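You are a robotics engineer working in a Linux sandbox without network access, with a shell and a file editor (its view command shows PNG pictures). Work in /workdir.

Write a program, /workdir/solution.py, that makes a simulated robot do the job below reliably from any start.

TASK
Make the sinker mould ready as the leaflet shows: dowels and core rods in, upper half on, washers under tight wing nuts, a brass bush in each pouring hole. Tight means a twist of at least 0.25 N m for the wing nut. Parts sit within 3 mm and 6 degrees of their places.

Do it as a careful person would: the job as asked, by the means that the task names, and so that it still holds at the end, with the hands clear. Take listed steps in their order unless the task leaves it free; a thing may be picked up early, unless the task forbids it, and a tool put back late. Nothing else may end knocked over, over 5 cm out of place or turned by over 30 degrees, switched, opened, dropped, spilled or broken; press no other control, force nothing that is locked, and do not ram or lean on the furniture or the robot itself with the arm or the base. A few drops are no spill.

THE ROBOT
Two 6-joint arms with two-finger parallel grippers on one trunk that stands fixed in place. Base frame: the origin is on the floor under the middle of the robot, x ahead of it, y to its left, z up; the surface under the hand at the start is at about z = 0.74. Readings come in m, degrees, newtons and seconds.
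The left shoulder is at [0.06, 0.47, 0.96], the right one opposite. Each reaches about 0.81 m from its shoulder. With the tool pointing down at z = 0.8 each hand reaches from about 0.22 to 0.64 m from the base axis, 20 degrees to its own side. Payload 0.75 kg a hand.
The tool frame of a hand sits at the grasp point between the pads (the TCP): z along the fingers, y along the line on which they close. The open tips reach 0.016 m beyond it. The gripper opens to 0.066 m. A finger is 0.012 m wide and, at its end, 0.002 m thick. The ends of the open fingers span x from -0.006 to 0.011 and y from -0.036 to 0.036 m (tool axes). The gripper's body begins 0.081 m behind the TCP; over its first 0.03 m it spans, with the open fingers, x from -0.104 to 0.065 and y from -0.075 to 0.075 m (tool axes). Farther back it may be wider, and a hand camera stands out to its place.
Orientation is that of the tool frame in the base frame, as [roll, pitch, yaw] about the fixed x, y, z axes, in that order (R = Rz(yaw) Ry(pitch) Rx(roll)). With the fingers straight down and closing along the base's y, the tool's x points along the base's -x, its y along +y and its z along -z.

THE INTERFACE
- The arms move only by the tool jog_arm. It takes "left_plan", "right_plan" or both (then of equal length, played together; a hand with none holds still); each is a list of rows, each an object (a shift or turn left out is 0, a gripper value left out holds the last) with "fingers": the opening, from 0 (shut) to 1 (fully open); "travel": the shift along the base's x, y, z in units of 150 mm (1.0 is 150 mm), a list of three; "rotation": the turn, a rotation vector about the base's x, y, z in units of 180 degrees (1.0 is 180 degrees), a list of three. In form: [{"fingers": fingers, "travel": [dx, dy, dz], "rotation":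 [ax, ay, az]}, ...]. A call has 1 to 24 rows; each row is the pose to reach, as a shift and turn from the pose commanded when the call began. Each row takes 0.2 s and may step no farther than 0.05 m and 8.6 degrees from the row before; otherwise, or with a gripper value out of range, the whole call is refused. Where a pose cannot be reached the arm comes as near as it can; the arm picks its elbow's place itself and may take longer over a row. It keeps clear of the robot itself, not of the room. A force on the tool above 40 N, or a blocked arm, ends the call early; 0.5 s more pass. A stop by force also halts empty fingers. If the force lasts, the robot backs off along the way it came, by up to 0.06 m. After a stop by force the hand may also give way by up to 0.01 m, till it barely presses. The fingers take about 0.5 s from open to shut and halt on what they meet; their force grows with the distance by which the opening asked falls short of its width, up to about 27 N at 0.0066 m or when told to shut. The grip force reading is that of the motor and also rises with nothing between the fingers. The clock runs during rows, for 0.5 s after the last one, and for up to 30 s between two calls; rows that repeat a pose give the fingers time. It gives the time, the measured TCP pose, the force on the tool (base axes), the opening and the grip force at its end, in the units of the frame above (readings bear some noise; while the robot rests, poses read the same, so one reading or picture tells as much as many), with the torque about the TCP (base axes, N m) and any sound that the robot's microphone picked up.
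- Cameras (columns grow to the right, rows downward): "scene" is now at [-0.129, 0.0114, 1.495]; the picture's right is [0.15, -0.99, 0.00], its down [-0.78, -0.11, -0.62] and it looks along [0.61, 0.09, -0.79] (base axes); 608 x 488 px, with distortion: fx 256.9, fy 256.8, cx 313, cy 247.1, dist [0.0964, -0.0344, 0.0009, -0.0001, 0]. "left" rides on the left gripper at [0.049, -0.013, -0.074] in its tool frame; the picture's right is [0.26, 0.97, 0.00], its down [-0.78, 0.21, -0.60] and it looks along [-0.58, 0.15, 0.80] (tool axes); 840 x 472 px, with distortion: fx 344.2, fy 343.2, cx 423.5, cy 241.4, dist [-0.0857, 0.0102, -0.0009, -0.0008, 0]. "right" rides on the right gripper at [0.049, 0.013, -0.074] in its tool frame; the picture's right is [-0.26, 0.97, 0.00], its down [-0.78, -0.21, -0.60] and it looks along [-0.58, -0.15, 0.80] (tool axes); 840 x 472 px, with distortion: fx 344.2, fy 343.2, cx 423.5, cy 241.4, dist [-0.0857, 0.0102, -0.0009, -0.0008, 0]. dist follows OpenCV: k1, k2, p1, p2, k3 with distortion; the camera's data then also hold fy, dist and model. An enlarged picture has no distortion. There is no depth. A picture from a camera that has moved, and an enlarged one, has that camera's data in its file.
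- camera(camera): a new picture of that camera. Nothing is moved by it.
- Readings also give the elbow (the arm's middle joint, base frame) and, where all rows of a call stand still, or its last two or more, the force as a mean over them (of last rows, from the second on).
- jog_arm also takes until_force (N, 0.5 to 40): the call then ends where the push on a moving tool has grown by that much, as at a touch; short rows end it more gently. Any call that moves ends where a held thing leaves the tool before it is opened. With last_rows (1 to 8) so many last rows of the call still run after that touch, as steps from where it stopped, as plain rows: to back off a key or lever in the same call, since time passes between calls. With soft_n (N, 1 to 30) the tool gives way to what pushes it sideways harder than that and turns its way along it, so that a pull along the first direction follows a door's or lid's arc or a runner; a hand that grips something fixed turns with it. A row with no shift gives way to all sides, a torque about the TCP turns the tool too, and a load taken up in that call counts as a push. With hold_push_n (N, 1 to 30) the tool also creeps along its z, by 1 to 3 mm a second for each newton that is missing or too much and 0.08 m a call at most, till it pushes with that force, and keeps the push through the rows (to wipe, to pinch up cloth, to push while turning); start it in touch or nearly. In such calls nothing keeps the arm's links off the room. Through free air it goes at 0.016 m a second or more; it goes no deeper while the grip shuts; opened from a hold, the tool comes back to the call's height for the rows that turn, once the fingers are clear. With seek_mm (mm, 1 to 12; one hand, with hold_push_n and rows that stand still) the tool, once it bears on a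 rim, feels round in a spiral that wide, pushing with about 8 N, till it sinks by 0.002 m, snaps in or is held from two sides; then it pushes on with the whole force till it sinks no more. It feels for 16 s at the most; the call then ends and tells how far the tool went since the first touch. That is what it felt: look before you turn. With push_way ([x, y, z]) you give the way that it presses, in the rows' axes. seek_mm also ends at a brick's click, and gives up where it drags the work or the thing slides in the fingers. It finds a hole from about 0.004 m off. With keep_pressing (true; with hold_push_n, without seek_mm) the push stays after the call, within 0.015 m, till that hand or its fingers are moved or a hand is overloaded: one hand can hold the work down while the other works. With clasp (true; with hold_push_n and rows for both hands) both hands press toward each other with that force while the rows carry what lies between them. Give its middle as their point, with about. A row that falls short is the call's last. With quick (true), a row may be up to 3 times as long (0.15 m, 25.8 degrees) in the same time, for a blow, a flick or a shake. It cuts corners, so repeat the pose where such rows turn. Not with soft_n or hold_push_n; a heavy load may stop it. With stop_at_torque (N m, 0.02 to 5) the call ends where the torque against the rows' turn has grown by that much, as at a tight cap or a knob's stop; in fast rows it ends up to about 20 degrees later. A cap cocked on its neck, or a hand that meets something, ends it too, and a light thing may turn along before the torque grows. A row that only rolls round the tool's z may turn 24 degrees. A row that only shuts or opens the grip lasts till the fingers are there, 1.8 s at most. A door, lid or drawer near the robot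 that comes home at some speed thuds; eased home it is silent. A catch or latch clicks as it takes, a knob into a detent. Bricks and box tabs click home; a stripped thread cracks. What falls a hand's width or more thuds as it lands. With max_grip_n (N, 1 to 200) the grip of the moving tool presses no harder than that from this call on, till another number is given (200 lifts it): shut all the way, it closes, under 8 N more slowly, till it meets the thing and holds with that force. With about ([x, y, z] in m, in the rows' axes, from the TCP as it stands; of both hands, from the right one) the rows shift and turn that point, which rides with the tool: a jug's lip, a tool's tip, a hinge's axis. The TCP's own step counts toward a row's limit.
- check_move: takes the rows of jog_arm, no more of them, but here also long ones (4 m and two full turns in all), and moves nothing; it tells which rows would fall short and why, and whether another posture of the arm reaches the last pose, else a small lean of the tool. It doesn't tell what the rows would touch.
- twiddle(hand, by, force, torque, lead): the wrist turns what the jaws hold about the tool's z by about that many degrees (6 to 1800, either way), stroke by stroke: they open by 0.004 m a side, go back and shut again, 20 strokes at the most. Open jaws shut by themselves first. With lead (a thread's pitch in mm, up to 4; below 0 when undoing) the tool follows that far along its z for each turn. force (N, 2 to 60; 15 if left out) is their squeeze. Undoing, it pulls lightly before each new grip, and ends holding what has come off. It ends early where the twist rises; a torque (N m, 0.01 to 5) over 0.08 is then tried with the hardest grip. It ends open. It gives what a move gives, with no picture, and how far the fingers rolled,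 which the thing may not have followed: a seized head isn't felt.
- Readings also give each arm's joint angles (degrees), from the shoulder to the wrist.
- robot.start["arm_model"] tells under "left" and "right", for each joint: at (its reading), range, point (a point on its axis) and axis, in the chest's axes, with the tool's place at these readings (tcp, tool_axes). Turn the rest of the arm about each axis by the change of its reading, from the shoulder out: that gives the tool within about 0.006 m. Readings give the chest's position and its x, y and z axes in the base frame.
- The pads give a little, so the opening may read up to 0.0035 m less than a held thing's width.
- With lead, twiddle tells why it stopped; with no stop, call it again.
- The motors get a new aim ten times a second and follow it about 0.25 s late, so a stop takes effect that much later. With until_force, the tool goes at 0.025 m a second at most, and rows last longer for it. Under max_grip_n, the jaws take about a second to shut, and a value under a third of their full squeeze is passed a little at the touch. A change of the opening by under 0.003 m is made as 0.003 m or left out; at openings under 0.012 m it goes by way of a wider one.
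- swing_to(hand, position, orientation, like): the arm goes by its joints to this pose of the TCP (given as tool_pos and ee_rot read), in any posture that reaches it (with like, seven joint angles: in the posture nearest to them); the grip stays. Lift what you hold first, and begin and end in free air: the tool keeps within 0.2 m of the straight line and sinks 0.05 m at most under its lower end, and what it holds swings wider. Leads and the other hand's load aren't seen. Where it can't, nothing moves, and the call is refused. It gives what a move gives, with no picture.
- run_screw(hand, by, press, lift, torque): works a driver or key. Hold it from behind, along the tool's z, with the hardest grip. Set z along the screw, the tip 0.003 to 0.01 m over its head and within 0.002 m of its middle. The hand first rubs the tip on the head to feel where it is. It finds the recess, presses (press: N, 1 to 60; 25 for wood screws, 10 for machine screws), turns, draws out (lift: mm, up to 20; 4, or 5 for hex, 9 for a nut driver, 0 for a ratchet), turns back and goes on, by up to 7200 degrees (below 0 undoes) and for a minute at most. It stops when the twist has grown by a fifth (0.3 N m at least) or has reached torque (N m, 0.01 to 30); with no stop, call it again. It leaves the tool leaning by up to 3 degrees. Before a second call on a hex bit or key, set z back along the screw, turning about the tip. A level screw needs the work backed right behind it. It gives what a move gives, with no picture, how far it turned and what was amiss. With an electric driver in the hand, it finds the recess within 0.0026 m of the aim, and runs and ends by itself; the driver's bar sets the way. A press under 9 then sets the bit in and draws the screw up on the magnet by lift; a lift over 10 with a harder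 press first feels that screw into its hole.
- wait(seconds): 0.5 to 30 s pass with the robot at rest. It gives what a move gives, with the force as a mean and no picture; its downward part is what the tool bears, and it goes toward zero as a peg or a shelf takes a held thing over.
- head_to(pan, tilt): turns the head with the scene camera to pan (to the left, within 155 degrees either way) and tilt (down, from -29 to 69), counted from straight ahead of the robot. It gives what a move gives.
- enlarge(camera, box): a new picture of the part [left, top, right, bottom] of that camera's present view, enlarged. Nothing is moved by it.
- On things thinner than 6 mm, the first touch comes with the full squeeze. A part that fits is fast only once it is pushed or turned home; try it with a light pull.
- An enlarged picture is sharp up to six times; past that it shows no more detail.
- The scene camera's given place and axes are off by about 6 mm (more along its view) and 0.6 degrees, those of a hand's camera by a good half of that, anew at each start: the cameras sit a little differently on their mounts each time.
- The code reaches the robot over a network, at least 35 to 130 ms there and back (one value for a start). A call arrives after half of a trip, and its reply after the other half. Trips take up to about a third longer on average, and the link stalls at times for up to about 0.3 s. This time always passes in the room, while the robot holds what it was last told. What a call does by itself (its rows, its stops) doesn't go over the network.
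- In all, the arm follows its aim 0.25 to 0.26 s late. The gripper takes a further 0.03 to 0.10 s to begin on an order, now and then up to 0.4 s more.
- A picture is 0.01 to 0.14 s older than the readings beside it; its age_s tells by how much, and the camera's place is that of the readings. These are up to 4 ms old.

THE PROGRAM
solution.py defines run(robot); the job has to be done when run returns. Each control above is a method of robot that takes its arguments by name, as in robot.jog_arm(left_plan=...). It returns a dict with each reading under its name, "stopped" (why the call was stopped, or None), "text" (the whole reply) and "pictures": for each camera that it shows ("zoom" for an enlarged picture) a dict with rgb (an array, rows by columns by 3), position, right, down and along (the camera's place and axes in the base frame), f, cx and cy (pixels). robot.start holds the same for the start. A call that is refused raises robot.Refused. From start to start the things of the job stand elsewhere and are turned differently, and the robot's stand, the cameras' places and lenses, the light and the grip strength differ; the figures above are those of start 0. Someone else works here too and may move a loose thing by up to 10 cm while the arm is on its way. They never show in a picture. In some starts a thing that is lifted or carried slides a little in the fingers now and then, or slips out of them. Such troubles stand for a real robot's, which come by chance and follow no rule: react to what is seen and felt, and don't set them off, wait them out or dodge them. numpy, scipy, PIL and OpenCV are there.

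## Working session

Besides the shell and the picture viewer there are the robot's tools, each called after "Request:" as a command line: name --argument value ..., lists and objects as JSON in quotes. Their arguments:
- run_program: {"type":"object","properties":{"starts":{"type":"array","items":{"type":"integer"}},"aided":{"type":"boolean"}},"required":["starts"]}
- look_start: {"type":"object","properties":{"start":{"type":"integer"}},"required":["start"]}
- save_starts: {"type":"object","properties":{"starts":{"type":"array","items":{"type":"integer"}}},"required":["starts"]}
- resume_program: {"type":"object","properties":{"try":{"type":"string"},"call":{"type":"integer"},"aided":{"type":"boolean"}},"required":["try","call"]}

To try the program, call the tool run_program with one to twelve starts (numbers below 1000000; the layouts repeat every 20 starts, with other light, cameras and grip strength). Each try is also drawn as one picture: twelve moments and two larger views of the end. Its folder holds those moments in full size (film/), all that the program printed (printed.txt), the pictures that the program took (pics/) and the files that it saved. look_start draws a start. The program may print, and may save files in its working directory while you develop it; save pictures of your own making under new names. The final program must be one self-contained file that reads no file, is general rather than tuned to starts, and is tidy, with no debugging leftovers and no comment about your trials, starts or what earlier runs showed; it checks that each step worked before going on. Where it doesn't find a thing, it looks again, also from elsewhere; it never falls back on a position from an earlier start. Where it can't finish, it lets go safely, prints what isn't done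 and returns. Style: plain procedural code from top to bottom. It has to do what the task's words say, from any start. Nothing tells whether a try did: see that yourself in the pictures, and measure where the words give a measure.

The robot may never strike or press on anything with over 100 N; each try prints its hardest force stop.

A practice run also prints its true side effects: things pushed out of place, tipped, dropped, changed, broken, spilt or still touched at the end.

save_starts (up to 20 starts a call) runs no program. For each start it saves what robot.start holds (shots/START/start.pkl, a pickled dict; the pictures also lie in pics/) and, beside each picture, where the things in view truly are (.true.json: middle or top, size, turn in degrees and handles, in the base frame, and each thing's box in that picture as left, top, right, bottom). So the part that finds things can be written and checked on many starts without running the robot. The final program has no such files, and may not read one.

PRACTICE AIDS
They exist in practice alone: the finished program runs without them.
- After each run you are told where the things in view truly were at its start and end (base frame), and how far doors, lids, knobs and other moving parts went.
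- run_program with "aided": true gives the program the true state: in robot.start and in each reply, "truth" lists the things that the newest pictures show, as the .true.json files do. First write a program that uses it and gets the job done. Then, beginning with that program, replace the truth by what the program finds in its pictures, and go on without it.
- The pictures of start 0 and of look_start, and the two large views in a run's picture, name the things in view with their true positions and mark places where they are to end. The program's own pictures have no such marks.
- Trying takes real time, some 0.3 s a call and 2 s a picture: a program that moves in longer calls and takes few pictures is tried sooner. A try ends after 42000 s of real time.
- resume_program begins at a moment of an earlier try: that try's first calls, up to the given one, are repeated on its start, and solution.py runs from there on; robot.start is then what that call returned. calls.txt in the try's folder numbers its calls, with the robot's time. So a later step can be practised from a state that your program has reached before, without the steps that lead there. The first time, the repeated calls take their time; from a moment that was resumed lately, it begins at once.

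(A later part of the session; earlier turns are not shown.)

```bash
cd /workdir; ls; wc -l src/* dev/*; ls runs
```

```text
data
dev
m.png
pics
runs
shots
show_true.py
solution.py
src
start0
  160 src/p1_geom.py
   82 src/p2_forms.py
  119 src/p3_arm.py
  296 src/p4_see.py
  104 src/p6_move.py
   45 dev/aid.py
   12 dev/an1.py
   11 dev/an2.py
   18 dev/an3.py
   17 dev/an4.py
   14 dev/an5.py
   85 dev/ba.py
   46 dev/ba2.py
    1 dev/ba_all.sh
   30 dev/crops.py
    0 dev/dims.json
   41 dev/dims.py
   17 dev/e1.py
   39 dev/exp1.py
   34 dev/exp2.py
   25 dev/exp3.py
   66 dev/exp4.py
   27 dev/exp5.py
    0 dev/fing.json
   60 dev/fing.py
   19 dev/kerr.py
   32 dev/kfit.py
   26 dev/kin.py
   22 dev/logwrap.py
    1 dev/mk.sh
   20 dev/mount.pkl
   44 dev/nutfit.py
   28 dev/nuts.py
    1 dev/nuts0.pkl
  239 dev/p_geom.py
   24 dev/sag.py
   35 dev/tri.py
   54 dev/util.py
 1894 total
002_start0
003_start1
003_start11
003_start16
003_start18
003_start2
003_start3
003_start4
003_start5
003_start6
003_start8
005_start23
005_start3
005_start43
005_start63
006_start2
006_start22
007_start2
008_start0
008_start1
008_start10
008_start11
008_start15
008_start18
008_start3
008_start9
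009_start2
010_start2
011_start0
```

```bash
cd /workdir; cat src/p1_geom.py src/p2_forms.py
```

```text
"""Makes the sinker mould ready.

Everything on the bench is a wire model that is laid on the edges in the pictures. One Kalman filter holds
the places of the things together with the errors of the cameras and of the arms' readings. Each part is
taken to its seat by the cheapest chain of grips, and is set down on the way where it has to be turned up
or passed to the other hand.
"""
from types import SimpleNamespace

import cv2
import numpy as np
from scipy.spatial.transform import Rotation

MM = 0.001
DEG = np.pi / 180
TABLE = 0.74
EX, EY, EZ = np.eye(3)
HANDS = ("left", "right")


class Trouble(Exception):
    """A step did not go as it should."""


# ---------------------------------------------------------------- poses

def unit(v):
    return v / np.maximum(np.linalg.norm(v, axis=-1, keepdims=True), 1e-12)


def turn(vector):
    return cv2.Rodrigues(np.asarray(vector, float))[0]


def turn_of(R):
    return Rotation.from_matrix(R).as_rotvec()


def pose(p=(0, 0, 0), R=np.eye(3)):
    T = np.eye(4)
    T[:3, :3], T[:3, 3] = R, p
    return T


def spin(axis, angle):
    """Poses turned by one angle or many about the x (0), y (1) or z (2) axis."""
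    T = np.zeros(np.shape(angle) + (4, 4))
    i, j = (axis + 1) % 3, (axis + 2) % 3
    T[..., i, i] = T[..., j, j] = np.cos(angle)
    T[..., j, i], T[..., i, j] = np.sin(angle), -np.sin(angle)
    T[..., axis, axis] = T[..., 3, 3] = 1
    return T


def inverse(T):
    return pose(-T[:3, :3].T @ T[:3, 3], T[:3, :3].T)


def apply(T, points):
    return np.asarray(points) @ T[:3, :3].T + T[:3, 3]


def nudge(T, d):
    """T shifted by d[:3] and turned about its own origin by d[3:], both in the outer axes."""
    return pose(T[:3, 3] + d[:3], turn(d[3:]) @ T[:3, :3])


def gap(A, B):
    """The nudge that takes B to A."""
    return np.r_[A[:3, 3] - B[:3, 3], turn_of(A[:3, :3] @ B[:3, :3].T)]


def lever(start, end):
    """Restates a nudge about the point start as one about the point end."""
    M = np.eye(6)
    M[:3, 3:] = np.cross(np.eye(3), end - start).T
    return M


def both(R):
    """Restates a nudge given in the axes R in the outer axes."""
    return np.kron(np.eye(2), R)


def raised(T, height):
    return pose(EZ * height) @ T


def yaw_of(T):
    return np.arctan2(T[1, 0], T[0, 0])


def angle_between(a, b):
    return np.arccos(np.clip(a @ b, -1, 1))


def doubt(shift, angle):
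    """The covariance of a nudge from its deviations in millimetres and degrees, one for all axes or one each."""
    return np.diag(np.r_[np.ones(3) * shift * MM, np.ones(3) * angle * DEG] ** 2)


# ---------------------------------------------------------------- wire models (millimetres)

def loft(lo, hi, smooth=False, trust=(1, 1, 1), colour=None):
    """A convex solid between two polygons; trust weighs its lower, side and upper edges."""
    lo, hi = np.array(lo, float) * MM, np.array(hi, float) * MM
    middle = (lo + hi).mean(0) / 2
    lo2, hi2 = np.roll(lo, -1, 0), np.roll(hi, -1, 0)
    normals = np.vstack([np.cross(hi2 - lo, hi - lo2), np.cross(lo, lo2).sum(0), np.cross(hi, hi2).sum(0)])
    anchors = np.vstack([(lo + lo2 + hi + hi2) / 4, lo.mean(0), hi.mean(0)])
    normals = unit(normals) * np.sign((normals * (anchors - middle)).sum(1, keepdims=True))
    edges = []
    for i in range(len(lo)):
        edges += [(lo[i], lo2[i], normals[i], normals[-2], True, trust[0]),
                  (lo[i], hi[i], normals[i], normals[(i - 1) % len(lo)], not smooth, trust[1]),
                  (hi[i], hi2[i], normals[i], normals[-1], True, trust[2])]
    corners = np.vstack([lo, hi])
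    return dict(edges=edges, corners=corners, normals=normals, offsets=(normals * anchors).sum(1), colour=colour,
                middle=middle, radius=np.linalg.norm(corners - middle, axis=1).max())


def box(x0, x1, y0, y1, z0, z1, trust=(1, 1, 1), colour=None):
    plan = [(x0, y0), (x1, y0), (x1, y1), (x0, y1)]
    return loft([(x, y, z0) for x, y in plan], [(x, y, z1) for x, y in plan], False, trust, colour)


def oval(x, y, z, rx, ry=None, count=24):
    a = np.arange(count) * 2 * np.pi / count
    grow = 2 / (1 + np.cos(np.pi / count))
    return np.c_[x + grow * rx * np.cos(a), y + grow * (ry or rx) * np.sin(a), np.full(count, z)]


def round_bar(x, y, z0, z1, r0, r1=None, trust=(1, 1, 1), colour=None):
    return loft(oval(x, y, z0, r0), oval(x, y, z1, r1 or r0), True, trust, colour)


def mark(points, normal=EZ, trust=1, closed=True):
    """A line drawn on a face, such as the rim of a hole."""
    points = np.array(points, float) * MM
    ends = zip(points, np.roll(points, -1, 0) if closed else points[1:])
    return dict(edges=[(a, b, normal, normal, True, trust) for a, b in ends])


def shape(step, *pieces):
    """The pieces' solids, and their edges as points about step millimetres apart."""
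    rows = []
    for piece in pieces:
        for a, b, n1, n2, sharp, trust in piece["edges"]:
            length = np.linalg.norm(b - a)
            count = int(length / (step * MM) + 0.63) or 1
            rows += [(a + (b - a) * (i + 0.5) / count, (b - a) / length, n1, n2, sharp,
                      trust * min(1, length / count / (step * MM)) ** 0.5) for i in range(count) if trust]
    names = ("point", "tangent", "n1", "n2", "sharp", "trust")
    form = SimpleNamespace(**{name: np.array(column) for name, column in zip(names, zip(*rows))})
    form.solids = [piece for piece in pieces if "corners" in piece]
    form.corners = np.vstack([solid["corners"] for solid in form.solids])
    form.middle = (form.corners.min(0) + form.corners.max(0)) / 2
    form.radius = np.linalg.norm(form.corners - form.middle, axis=1).max()
    return form


# The mould base has its origin under the middle of its plate, x along the row of cavities and the ledge at -y.
BLOCK_Y, BLOCK_TOP, UPPER_TOP, STUD_TOP = 18, 32, 48, 60
STUD_X, DOWEL_X, DOWEL_Y = (-106, 106), (-89, 89), 15
CAVITY_X = (-68, -34, 0, 34, 68)
BOARD_TOP = 12


def base_form():
    y, z = BLOCK_Y, BLOCK_TOP
    pieces = [box(-130, 130, -55, 55, 0, 9.7, (0.05, 0.3, 0.5), "dark"),
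              box(-120, 120, y - 26, y + 26, 9.7, z, (0.3, 1, 1), "light"),
              box(-84, 84, -45, y - 26, 9.7, 25, (0.1, 0.3, 0.3), "dark"),
              box(-84, 84, -45, -41.5, 25, 28, (0, 0.3, 0.3))]
    for i, x in enumerate(CAVITY_X):
        pieces.append(mark(oval(x, y, z, 6.5 + 0.74 * i, 9.7 + 1.1 * i), trust=0.7))
        pieces += [mark([(x + s, y + t * 16, z), (x + s, y + t * 25, z)], trust=0.5, closed=False)
                   for s in (-2.15, 2.15) for t in (-1, 1)]
    pieces += [round_bar(x, y, z, STUD_TOP - 0.5, 3.9, trust=(0.3, 0.7, 0.3)) for x in STUD_X]
    pieces += [mark(oval(x, y + DOWEL_Y, z, 5.1)) for x in DOWEL_X]
    pieces += [mark([(x, y - 26, 11), (x, y - 26, z - 1)], -EY, closed=False) for x in (-112, -100)]
    return shape(4, *pieces)


def upper_form():
    holes = [(x, 0, 5.2) for x in CAVITY_X] + [(x, 0, 4.7) for x in STUD_X] + [(x, DOWEL_Y, 5.3) for x in DOWEL_X]
    return shape(4, box(-120, 120, -26, 26, -8, 8, (0.3, 1, 1), "light"),
                 mark([(-112, -25, 8), (-112, -17, 8), (-100, -17, 8), (-100, -25, 8)], closed=False),
                 *[mark(oval(x, y, 8, r)) for x, y, r in holes])


def nut_board_form():
    return shape(6, box(-130, 130, -110, 110, 0, BOARD_TOP, (0, 0.3, 1), "wood"),
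                 box(-45, 45, -25, 1, BOARD_TOP, 22, (0.2, 0.5, 0.7)),
                 *[mark(oval(x, -12, 22, 5.6), trust=1.5) for x in (-25, 25)],
                 *[round_bar(x, -65, BOARD_TOP, 16.6, 2.6, trust=(0, 0.3, 0.3)) for x in (30, 90)])


def rod_board_form():
    return shape(6, box(-130, 130, -110, 110, 0, BOARD_TOP, (0, 0.3, 1), "wood"),
                 box(-115, 115, 52, 78, BOARD_TOP, 22, (0.2, 0.5, 0.7)),
                 box(-115, 115, -15, -9, BOARD_TOP, 16.5, (0.1, 0.3, 0.3)),
                 *[mark(oval(46 * i, 65, 22, 5.6), trust=1.5) for i in range(-2, 3)])


def nut_form():
    wing = np.array([(7.5, 0, -8.9), (17.9, 0, -0.9), (19.2, 0, 5.2), (17.5, 0, 9.2), (11.1, 0, 9), (7, 0, 1.3)])
    return shape(1.3, round_bar(0, 0, -10, -0.6, 7.75, 7.55, colour="light"),
                 *[loft(wing * [s, 1, 1] - 1.5 * EY, wing * [s, 1, 1] + 1.5 * EY, colour="light") for s in (-1, 1)],
                 mark(oval(0, 0, -10, 4.4), -EZ, 0.7), mark(oval(0, 0, -0.6, 4.4), EZ, 0.7))


def finger_form(side):
    """One finger in the tool's axes with the jaws shut; only its tip is true enough to be fitted."""
    mirror = np.array([1, side, 1])
    tip = np.array([(-1.75, 0, 16.7), (8.1, 0, 16.7), (8.1, 1.7, 16.7), (-1.75, 1.7, 16.7)]) * mirror
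    waist = np.array([(-9.75, 2.2, -6.3), (12.85, 2.4, -6.3), (12.7, 11.7, -6.3), (-9.75, 11.7, -6.3)]) * mirror
    root = 2 * waist - tip
    heel = np.array([(-27, 7, -60), (21, 7, -60), (21, 38, -60), (-27, 38, -60)]) * mirror
    knuckle = [oval(8, -48, y, 18, count=12)[:, [0, 2, 1]] * mirror for y in (6, 28)]
    return shape(0.9, loft(waist, tip, True, (0, 1, 1)),
                 *[loft(*ends, trust=(0, 0, 0)) for ends in ((root, waist), (heel, root), knuckle)])


# A small part has its origin in its middle and z along its axis: up when it is seated, for a rod toward its tip.
FORMS = {
    "base": base_form(), "nut board": nut_board_form(), "rod board": rod_board_form(),
    "upper": upper_form(), "nut": nut_form(),
    "dowel": shape(1.5, round_bar(0, 0, -15, -13.7, 3.6, 4.85, (0.3, 0.7, 0)),
                   round_bar(0, 0, -13.7, 12.5, 4.85, trust=(0.3, 1, 0.3), colour="dark"),
                   round_bar(0, 0, 12.5, 15, 4.85, 3.7, (0, 1, 1))),
    "washer": shape(1.5, round_bar(0, 0, -2, 2, 10.9, colour="dark"),
                    mark(oval(0, 0, 2, 4.5), EZ, 0.5), mark(oval(0, 0, -2, 4.5), -EZ, 0.5)),
    "rod": shape(2.5, box(-6.1, 6.1, -6.1, 6.1, -44, -14.5, colour="orange"),
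                 round_bar(0, 0, -14.5, 43.5, 1.8, trust=(0.3, 1, 0.7), colour="dark")),
    "bush": shape(2, round_bar(0, 0, -3.4, 11.2, 10.8, colour="brass"),
                  round_bar(0, 0, -11, -3.4, 4.5, trust=(1, 1, 0.3), colour="brass")),
    "finger -": finger_form(-1), "finger +": finger_form(1),
}
FITTINGS = ("base", "nut board", "rod board")
PARTS = dict(dowel=2, rod=5, upper=1, washer=2, nut=2, bush=5)
```

```bash
cd /workdir; cat src/p3_arm.py src/p6_move.py
```

```text
# ---------------------------------------------------------------- the arms

SHOULDER = {"left": np.array([0.06, 0.47, 0.96]), "right": np.array([0.06, -0.47, 0.96])}
UPPER_ARM, FOREARM, WRIST_TO_TCP = np.array([0.06, 0, 0.3]), 0.3, 0.2
JOINT_AXES = (2, 1, 1, 0, 1, 0)
JOINT_LOW, JOINT_HIGH = np.array([[-100, -70, 20, -130, 10, -176], [100, 70, 165, 130, 124, 176]]) * DEG
LONGEST_REACH = 0.599
STIFFNESS = np.array([43, 265, 227, 10, 37, 10.4])
FRICTION_LAG = np.array([0.2, 1.2, 0.55, 0.2, 0.3, 0.25]) * DEG
DOWN = spin(1, np.pi)


def chain(hand, q):
    """The tool's pose, and a point on the axis and the axis of each joint, at the joint angles q."""
    links = (SHOULDER[hand], 0 * EX, UPPER_ARM, FOREARM * EX, 0 * EX, 0 * EX)
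    T, points, axes = np.eye(4), [], []
    for link, axis, angle in zip(links, JOINT_AXES, q - [0, 0, np.pi / 2, 0, 0, 0]):
        T = T @ pose(link) @ spin(axis, angle)
        points.append(T[:3, 3])
        axes.append(T[:3, axis])
    return T @ pose(WRIST_TO_TCP * EX) @ spin(1, np.pi / 2), np.array(points), np.array(axes)


def joints_for(hand, T):
    """The joint angles for one tool pose or many, and how far the wrist then is from the shoulder."""
    wrist = T[..., :3, 3] - WRIST_TO_TCP * T[..., :3, 2] - SHOULDER[hand]
    reach = np.linalg.norm(wrist, axis=-1)
    upper, crook = np.linalg.norm(UPPER_ARM), np.arctan2(UPPER_ARM[0], UPPER_ARM[2])
    waist = np.arctan2(wrist[..., 1], wrist[..., 0])
    shoulder = (np.arctan2(np.hypot(wrist[..., 0], wrist[..., 1]), wrist[..., 2]) - crook
                - np.arccos(np.clip((upper ** 2 + reach ** 2 - FOREARM ** 2) / (2 * upper * reach), -1, 1)))
    elbow = np.pi + crook - np.arccos(np.clip((upper ** 2 + FOREARM ** 2 - reach ** 2) / (2 * upper * FOREARM), -1, 1))
    M = spin(1, np.pi / 2 - shoulder - elbow) @ spin(2, -waist) @ T @ spin(1, -np.pi / 2)
    return np.stack([waist, shoulder, elbow, np.arctan2(M[..., 1, 0], -M[..., 2, 0]),
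                     np.arccos(np.clip(M[..., 0, 0], -1, 1)), np.arctan2(M[..., 0, 1], M[..., 0, 2])], -1), reach


def yielding(hand, q, load, pull=(0, 0, 0)):
    """How far the joints give way under the arm's weight, a load (kg) and a pull (N) that the tool exerts."""
    T, points, axes = chain(hand, q)
    torque = np.zeros(6)
    for place, count, force in ((points[2], 2, 16.6 * EZ), (points[3], 3, 4.9 * EZ),
                                (T[:3, 3], 6, (0.7 + 9.8 * load) * EZ + pull)):
        torque[:count] += (axes[:count] * np.cross(place - points[:count], force)).sum(1)
    return torque / STIFFNESS


# The filter's state: the scene camera's error, then for each arm the errors of its joints' zeros, of its stand,
# what is left over near its present posture and the error of its camera's mount, then a nudge for each thing.
SCENE = slice(0, 6)
ZEROS, STAND, LOCAL, MOUNT = ({hand: slice(6 + 24 * i + 6 * k, 12 + 24 * i + 6 * k) for i, hand in enumerate(HANDS)}
                              for k in range(4))
FIRST_THING = 54
LOCAL_DOUBT = doubt(0.45, 0.13)


def stand_of(job, hand):
    return nudge(pose(SHOULDER[hand]), job.error[STAND[hand]]) @ pose(-SHOULDER[hand])


def tool_of(job, hand, q=None):
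    """Where the tool truly is when the joints read q, or now."""
    q = job.arms[hand].q if q is None else q
    return nudge(stand_of(job, hand) @ chain(hand, q + job.error[ZEROS[hand]])[0], job.error[LOCAL[hand]])


def readings_for(job, hand, T):
    """What the joints read with the tool truly at one pose or many, and the wrist's reach."""
    local = job.error[LOCAL[hand]]
    T = np.array(T)
    T[..., :3, :3] = turn(-local[3:]) @ T[..., :3, :3]
    T[..., :3, 3] -= local[:3]
    q, reach = joints_for(hand, inverse(stand_of(job, hand)) @ T)
    return q - job.error[ZEROS[hand]], reach


def solve(job, hand, T):
    q, reach = readings_for(job, hand, T)
    if np.any(reach > LONGEST_REACH) or np.any(q < JOINT_LOW) or np.any(q > JOINT_HIGH):
        raise Trouble(f"out of the {hand} hand's reach")
    return q


def tool_sway(job, hand, point):
    """How errors of the state nudge the tool, about point."""
    T, points, axes = chain(hand, job.arms[hand].q + job.error[ZEROS[hand]])
    M = np.zeros((6, len(job.P)))
    M[:, ZEROS[hand]] = np.vstack([np.cross(axes, point - points).T, axes.T])
    M[:, STAND[hand]] = lever(SHOULDER[hand], point)
    M[:, LOCAL[hand]] = lever(T[:3, 3], point)
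    return M


def loosen(job, hand, keep):
    """Forgets all but the share keep of what is known about the arm's error near its last posture."""
    part = LOCAL[hand]
    job.error[part] *= keep
    job.P[part] *= keep
    job.P[:, part] *= keep
    job.P[part, part] += (1 - keep ** 2) * LOCAL_DOUBT


def note_posture(job, hand, T):
    arm = job.arms[hand]
    moved = gap(T, arm.read)
    loosen(job, hand, np.exp(-np.linalg.norm(moved[:3]) / 0.25 - np.linalg.norm(moved[3:]) / 1.5))
    arm.read, arm.q = T, joints_for(hand, T)[0]


def read_pose(reply, hand):
    return pose(reply[hand + "_tool_pos"], Rotation.from_euler("xyz", reply[hand + "_ee_rot"], degrees=True).as_matrix())


def note_readings(job, reply):
    for hand, arm in job.arms.items():
        note_posture(job, hand, read_pose(reply, hand))
        arm.opening, arm.force = reply[hand + "_opening"], np.array(reply[hand + "_wrist_force"])


# ---------------------------------------------------------------- moving

FULL_OPENING = 66 * MM
PARKED = {hand: pose([0.25, SHOULDER[hand][1], 1.05]) @ DOWN for hand in HANDS}


def send(job, hand, aims, opening=None, **options):
    """Commands the joint angles in aims one after the other."""
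    arm = job.arms[hand]
    start, poses = chain(hand, arm.aim)[0], []
    for a, b in zip([arm.aim] + aims, aims):
        count = 1
        while True:
            path = [chain(hand, a + (b - a) * i / count)[0] for i in range(count + 1)]
            steps = np.array([gap(*pair) for pair in zip(path[1:], path)])
            excess = max(np.linalg.norm(steps[:, :3], axis=1).max() / 0.04, np.linalg.norm(steps[:, 3:], axis=1).max() / 0.146)
            if excess <= 1:
                break
            count = int(count * excess) + 1
        poses += path[1:]
    grip = {} if opening is None else {"fingers": float(np.clip(opening / FULL_OPENING, 0, 1))}
    while poses:
        steps = [gap(T, start) for T in poses[:20]]
        rows = [dict(travel=list(d[:3] / 0.15), rotation=list(d[3:] / np.pi), **grip) for d in steps]
        reply = job.robot.jog_arm(**{hand + "_plan": rows}, **options)
        note_readings(job, reply)
        if reply["stopped"] or "out of reach" in reply["text"]:
            arm.aim, arm.astray = arm.q, True
            raise Trouble(f"the {hand} arm stopped: {reply['stopped'] or 'out of reach'}")
        start, poses = poses[len(steps) - 1], poses[20:]
    arm.aim = aims[-1]


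def swing(job, hand, q):
    """Goes by the joints to the readings q, after which the commanded pose is known again."""
    arm = job.arms[hand]
    aim = q + yielding(hand, q, arm.load)
    T = chain(hand, aim)[0]
    angles = Rotation.from_matrix(T[:3, :3]).as_euler("xyz", degrees=True)
    like = np.insert(aim / DEG * ([1] * 6 if hand == "right" else [-1, 1, 1, -1, 1, -1]), 2, 0)
    note_readings(job, job.robot.swing_to(hand=hand, position=list(T[:3, 3]), orientation=list(angles), like=list(like)))
    arm.aim, arm.astray, arm.way = aim, False, np.zeros(6)


def follow(job, hand, path, rest=0, **options):
    """Goes through a list of joint readings, leading each joint by its sag and its friction."""
    arm = job.arms[hand]
    aims = []
    for last, q in zip([arm.q] + path, path):
        way = np.where(np.abs(q - last) > 0.02 * DEG, np.sign(q - last), arm.way)
        if not aims and (way != arm.way)[1:3].any():
            aims.append(last + yielding(hand, last, arm.load) + 0.7 * way * FRICTION_LAG)
        arm.way = way
        aims.append(q + yielding(hand, q, arm.load) + way * FRICTION_LAG)
    send(job, hand, aims + aims[-1:] * rest, **options)


def line_to(job, hand, T, pace):
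    """The joint readings along the straight way to T, about pace apart."""
    start = tool_of(job, hand)
    d = gap(T, start)
    count = int(max(np.linalg.norm(d[:3]) / pace, np.linalg.norm(d[3:]) / (6 * DEG))) + 1
    return list(solve(job, hand, np.array([nudge(start, d * (i + 1) / count) for i in range(count)])))


def glide(job, hand, T, pace=10 * MM, **options):
    follow(job, hand, line_to(job, hand, T, pace), **options)


def creep(job, hand, T, rows=2):
    """A small move to T that builds on how far each joint now trails its command."""
    arm = job.arms[hand]
    change = solve(job, hand, T) - arm.q
    way = np.where(np.abs(change) > 0.02 * DEG, np.sign(change), arm.way)
    turned = arm.q + yielding(hand, arm.q, arm.load) + 0.8 * way * FRICTION_LAG
    start = np.where(way == arm.way, arm.aim, turned)
    arm.way = way
    send(job, hand, [start + change * (i + 1) / rows for i in range(rows)])


def set_jaws(job, hand, opening, **options):
    send(job, hand, [job.arms[hand].aim], opening, **options)


def new_job(robot):
    job = SimpleNamespace(robot=robot, arms={}, things=[], error=np.zeros(FIRST_THING))
    for kind in FITTINGS + tuple(kind for kind, count in PARTS.items() for _ in range(count)):
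        first = FIRST_THING + 6 * len(job.things)
        job.things.append(SimpleNamespace(kind=kind, T=None, hand=None, slot=slice(first, first + 6)))
    job.base = job.things[0]
    job.P = np.zeros((job.things[-1].slot.stop,) * 2)
    job.P[SCENE, SCENE] = doubt(6, 0.55)
    for hand in HANDS:
        read = read_pose(robot.start, hand)
        job.arms[hand] = SimpleNamespace(read=read, mount=inverse(read) @ camera_pose(robot.start["pictures"][hand]),
                                         held=None, load=0, astray=True)
        job.P[ZEROS[hand], ZEROS[hand]] = np.diag(np.array([0.8, 0.4, 0.4, 2.6, 2.6, 2.6]) * DEG) ** 2
        job.P[STAND[hand], STAND[hand]] = doubt(np.array([9, 3, 2]), np.array([0.3, 0.4, 0.05]))
        job.P[LOCAL[hand], LOCAL[hand]] = LOCAL_DOUBT
        job.P[MOUNT[hand], MOUNT[hand]] = doubt(np.array([3, 3.2, 4.5]), 0.3)
    note_readings(job, robot.start)
    return job
```

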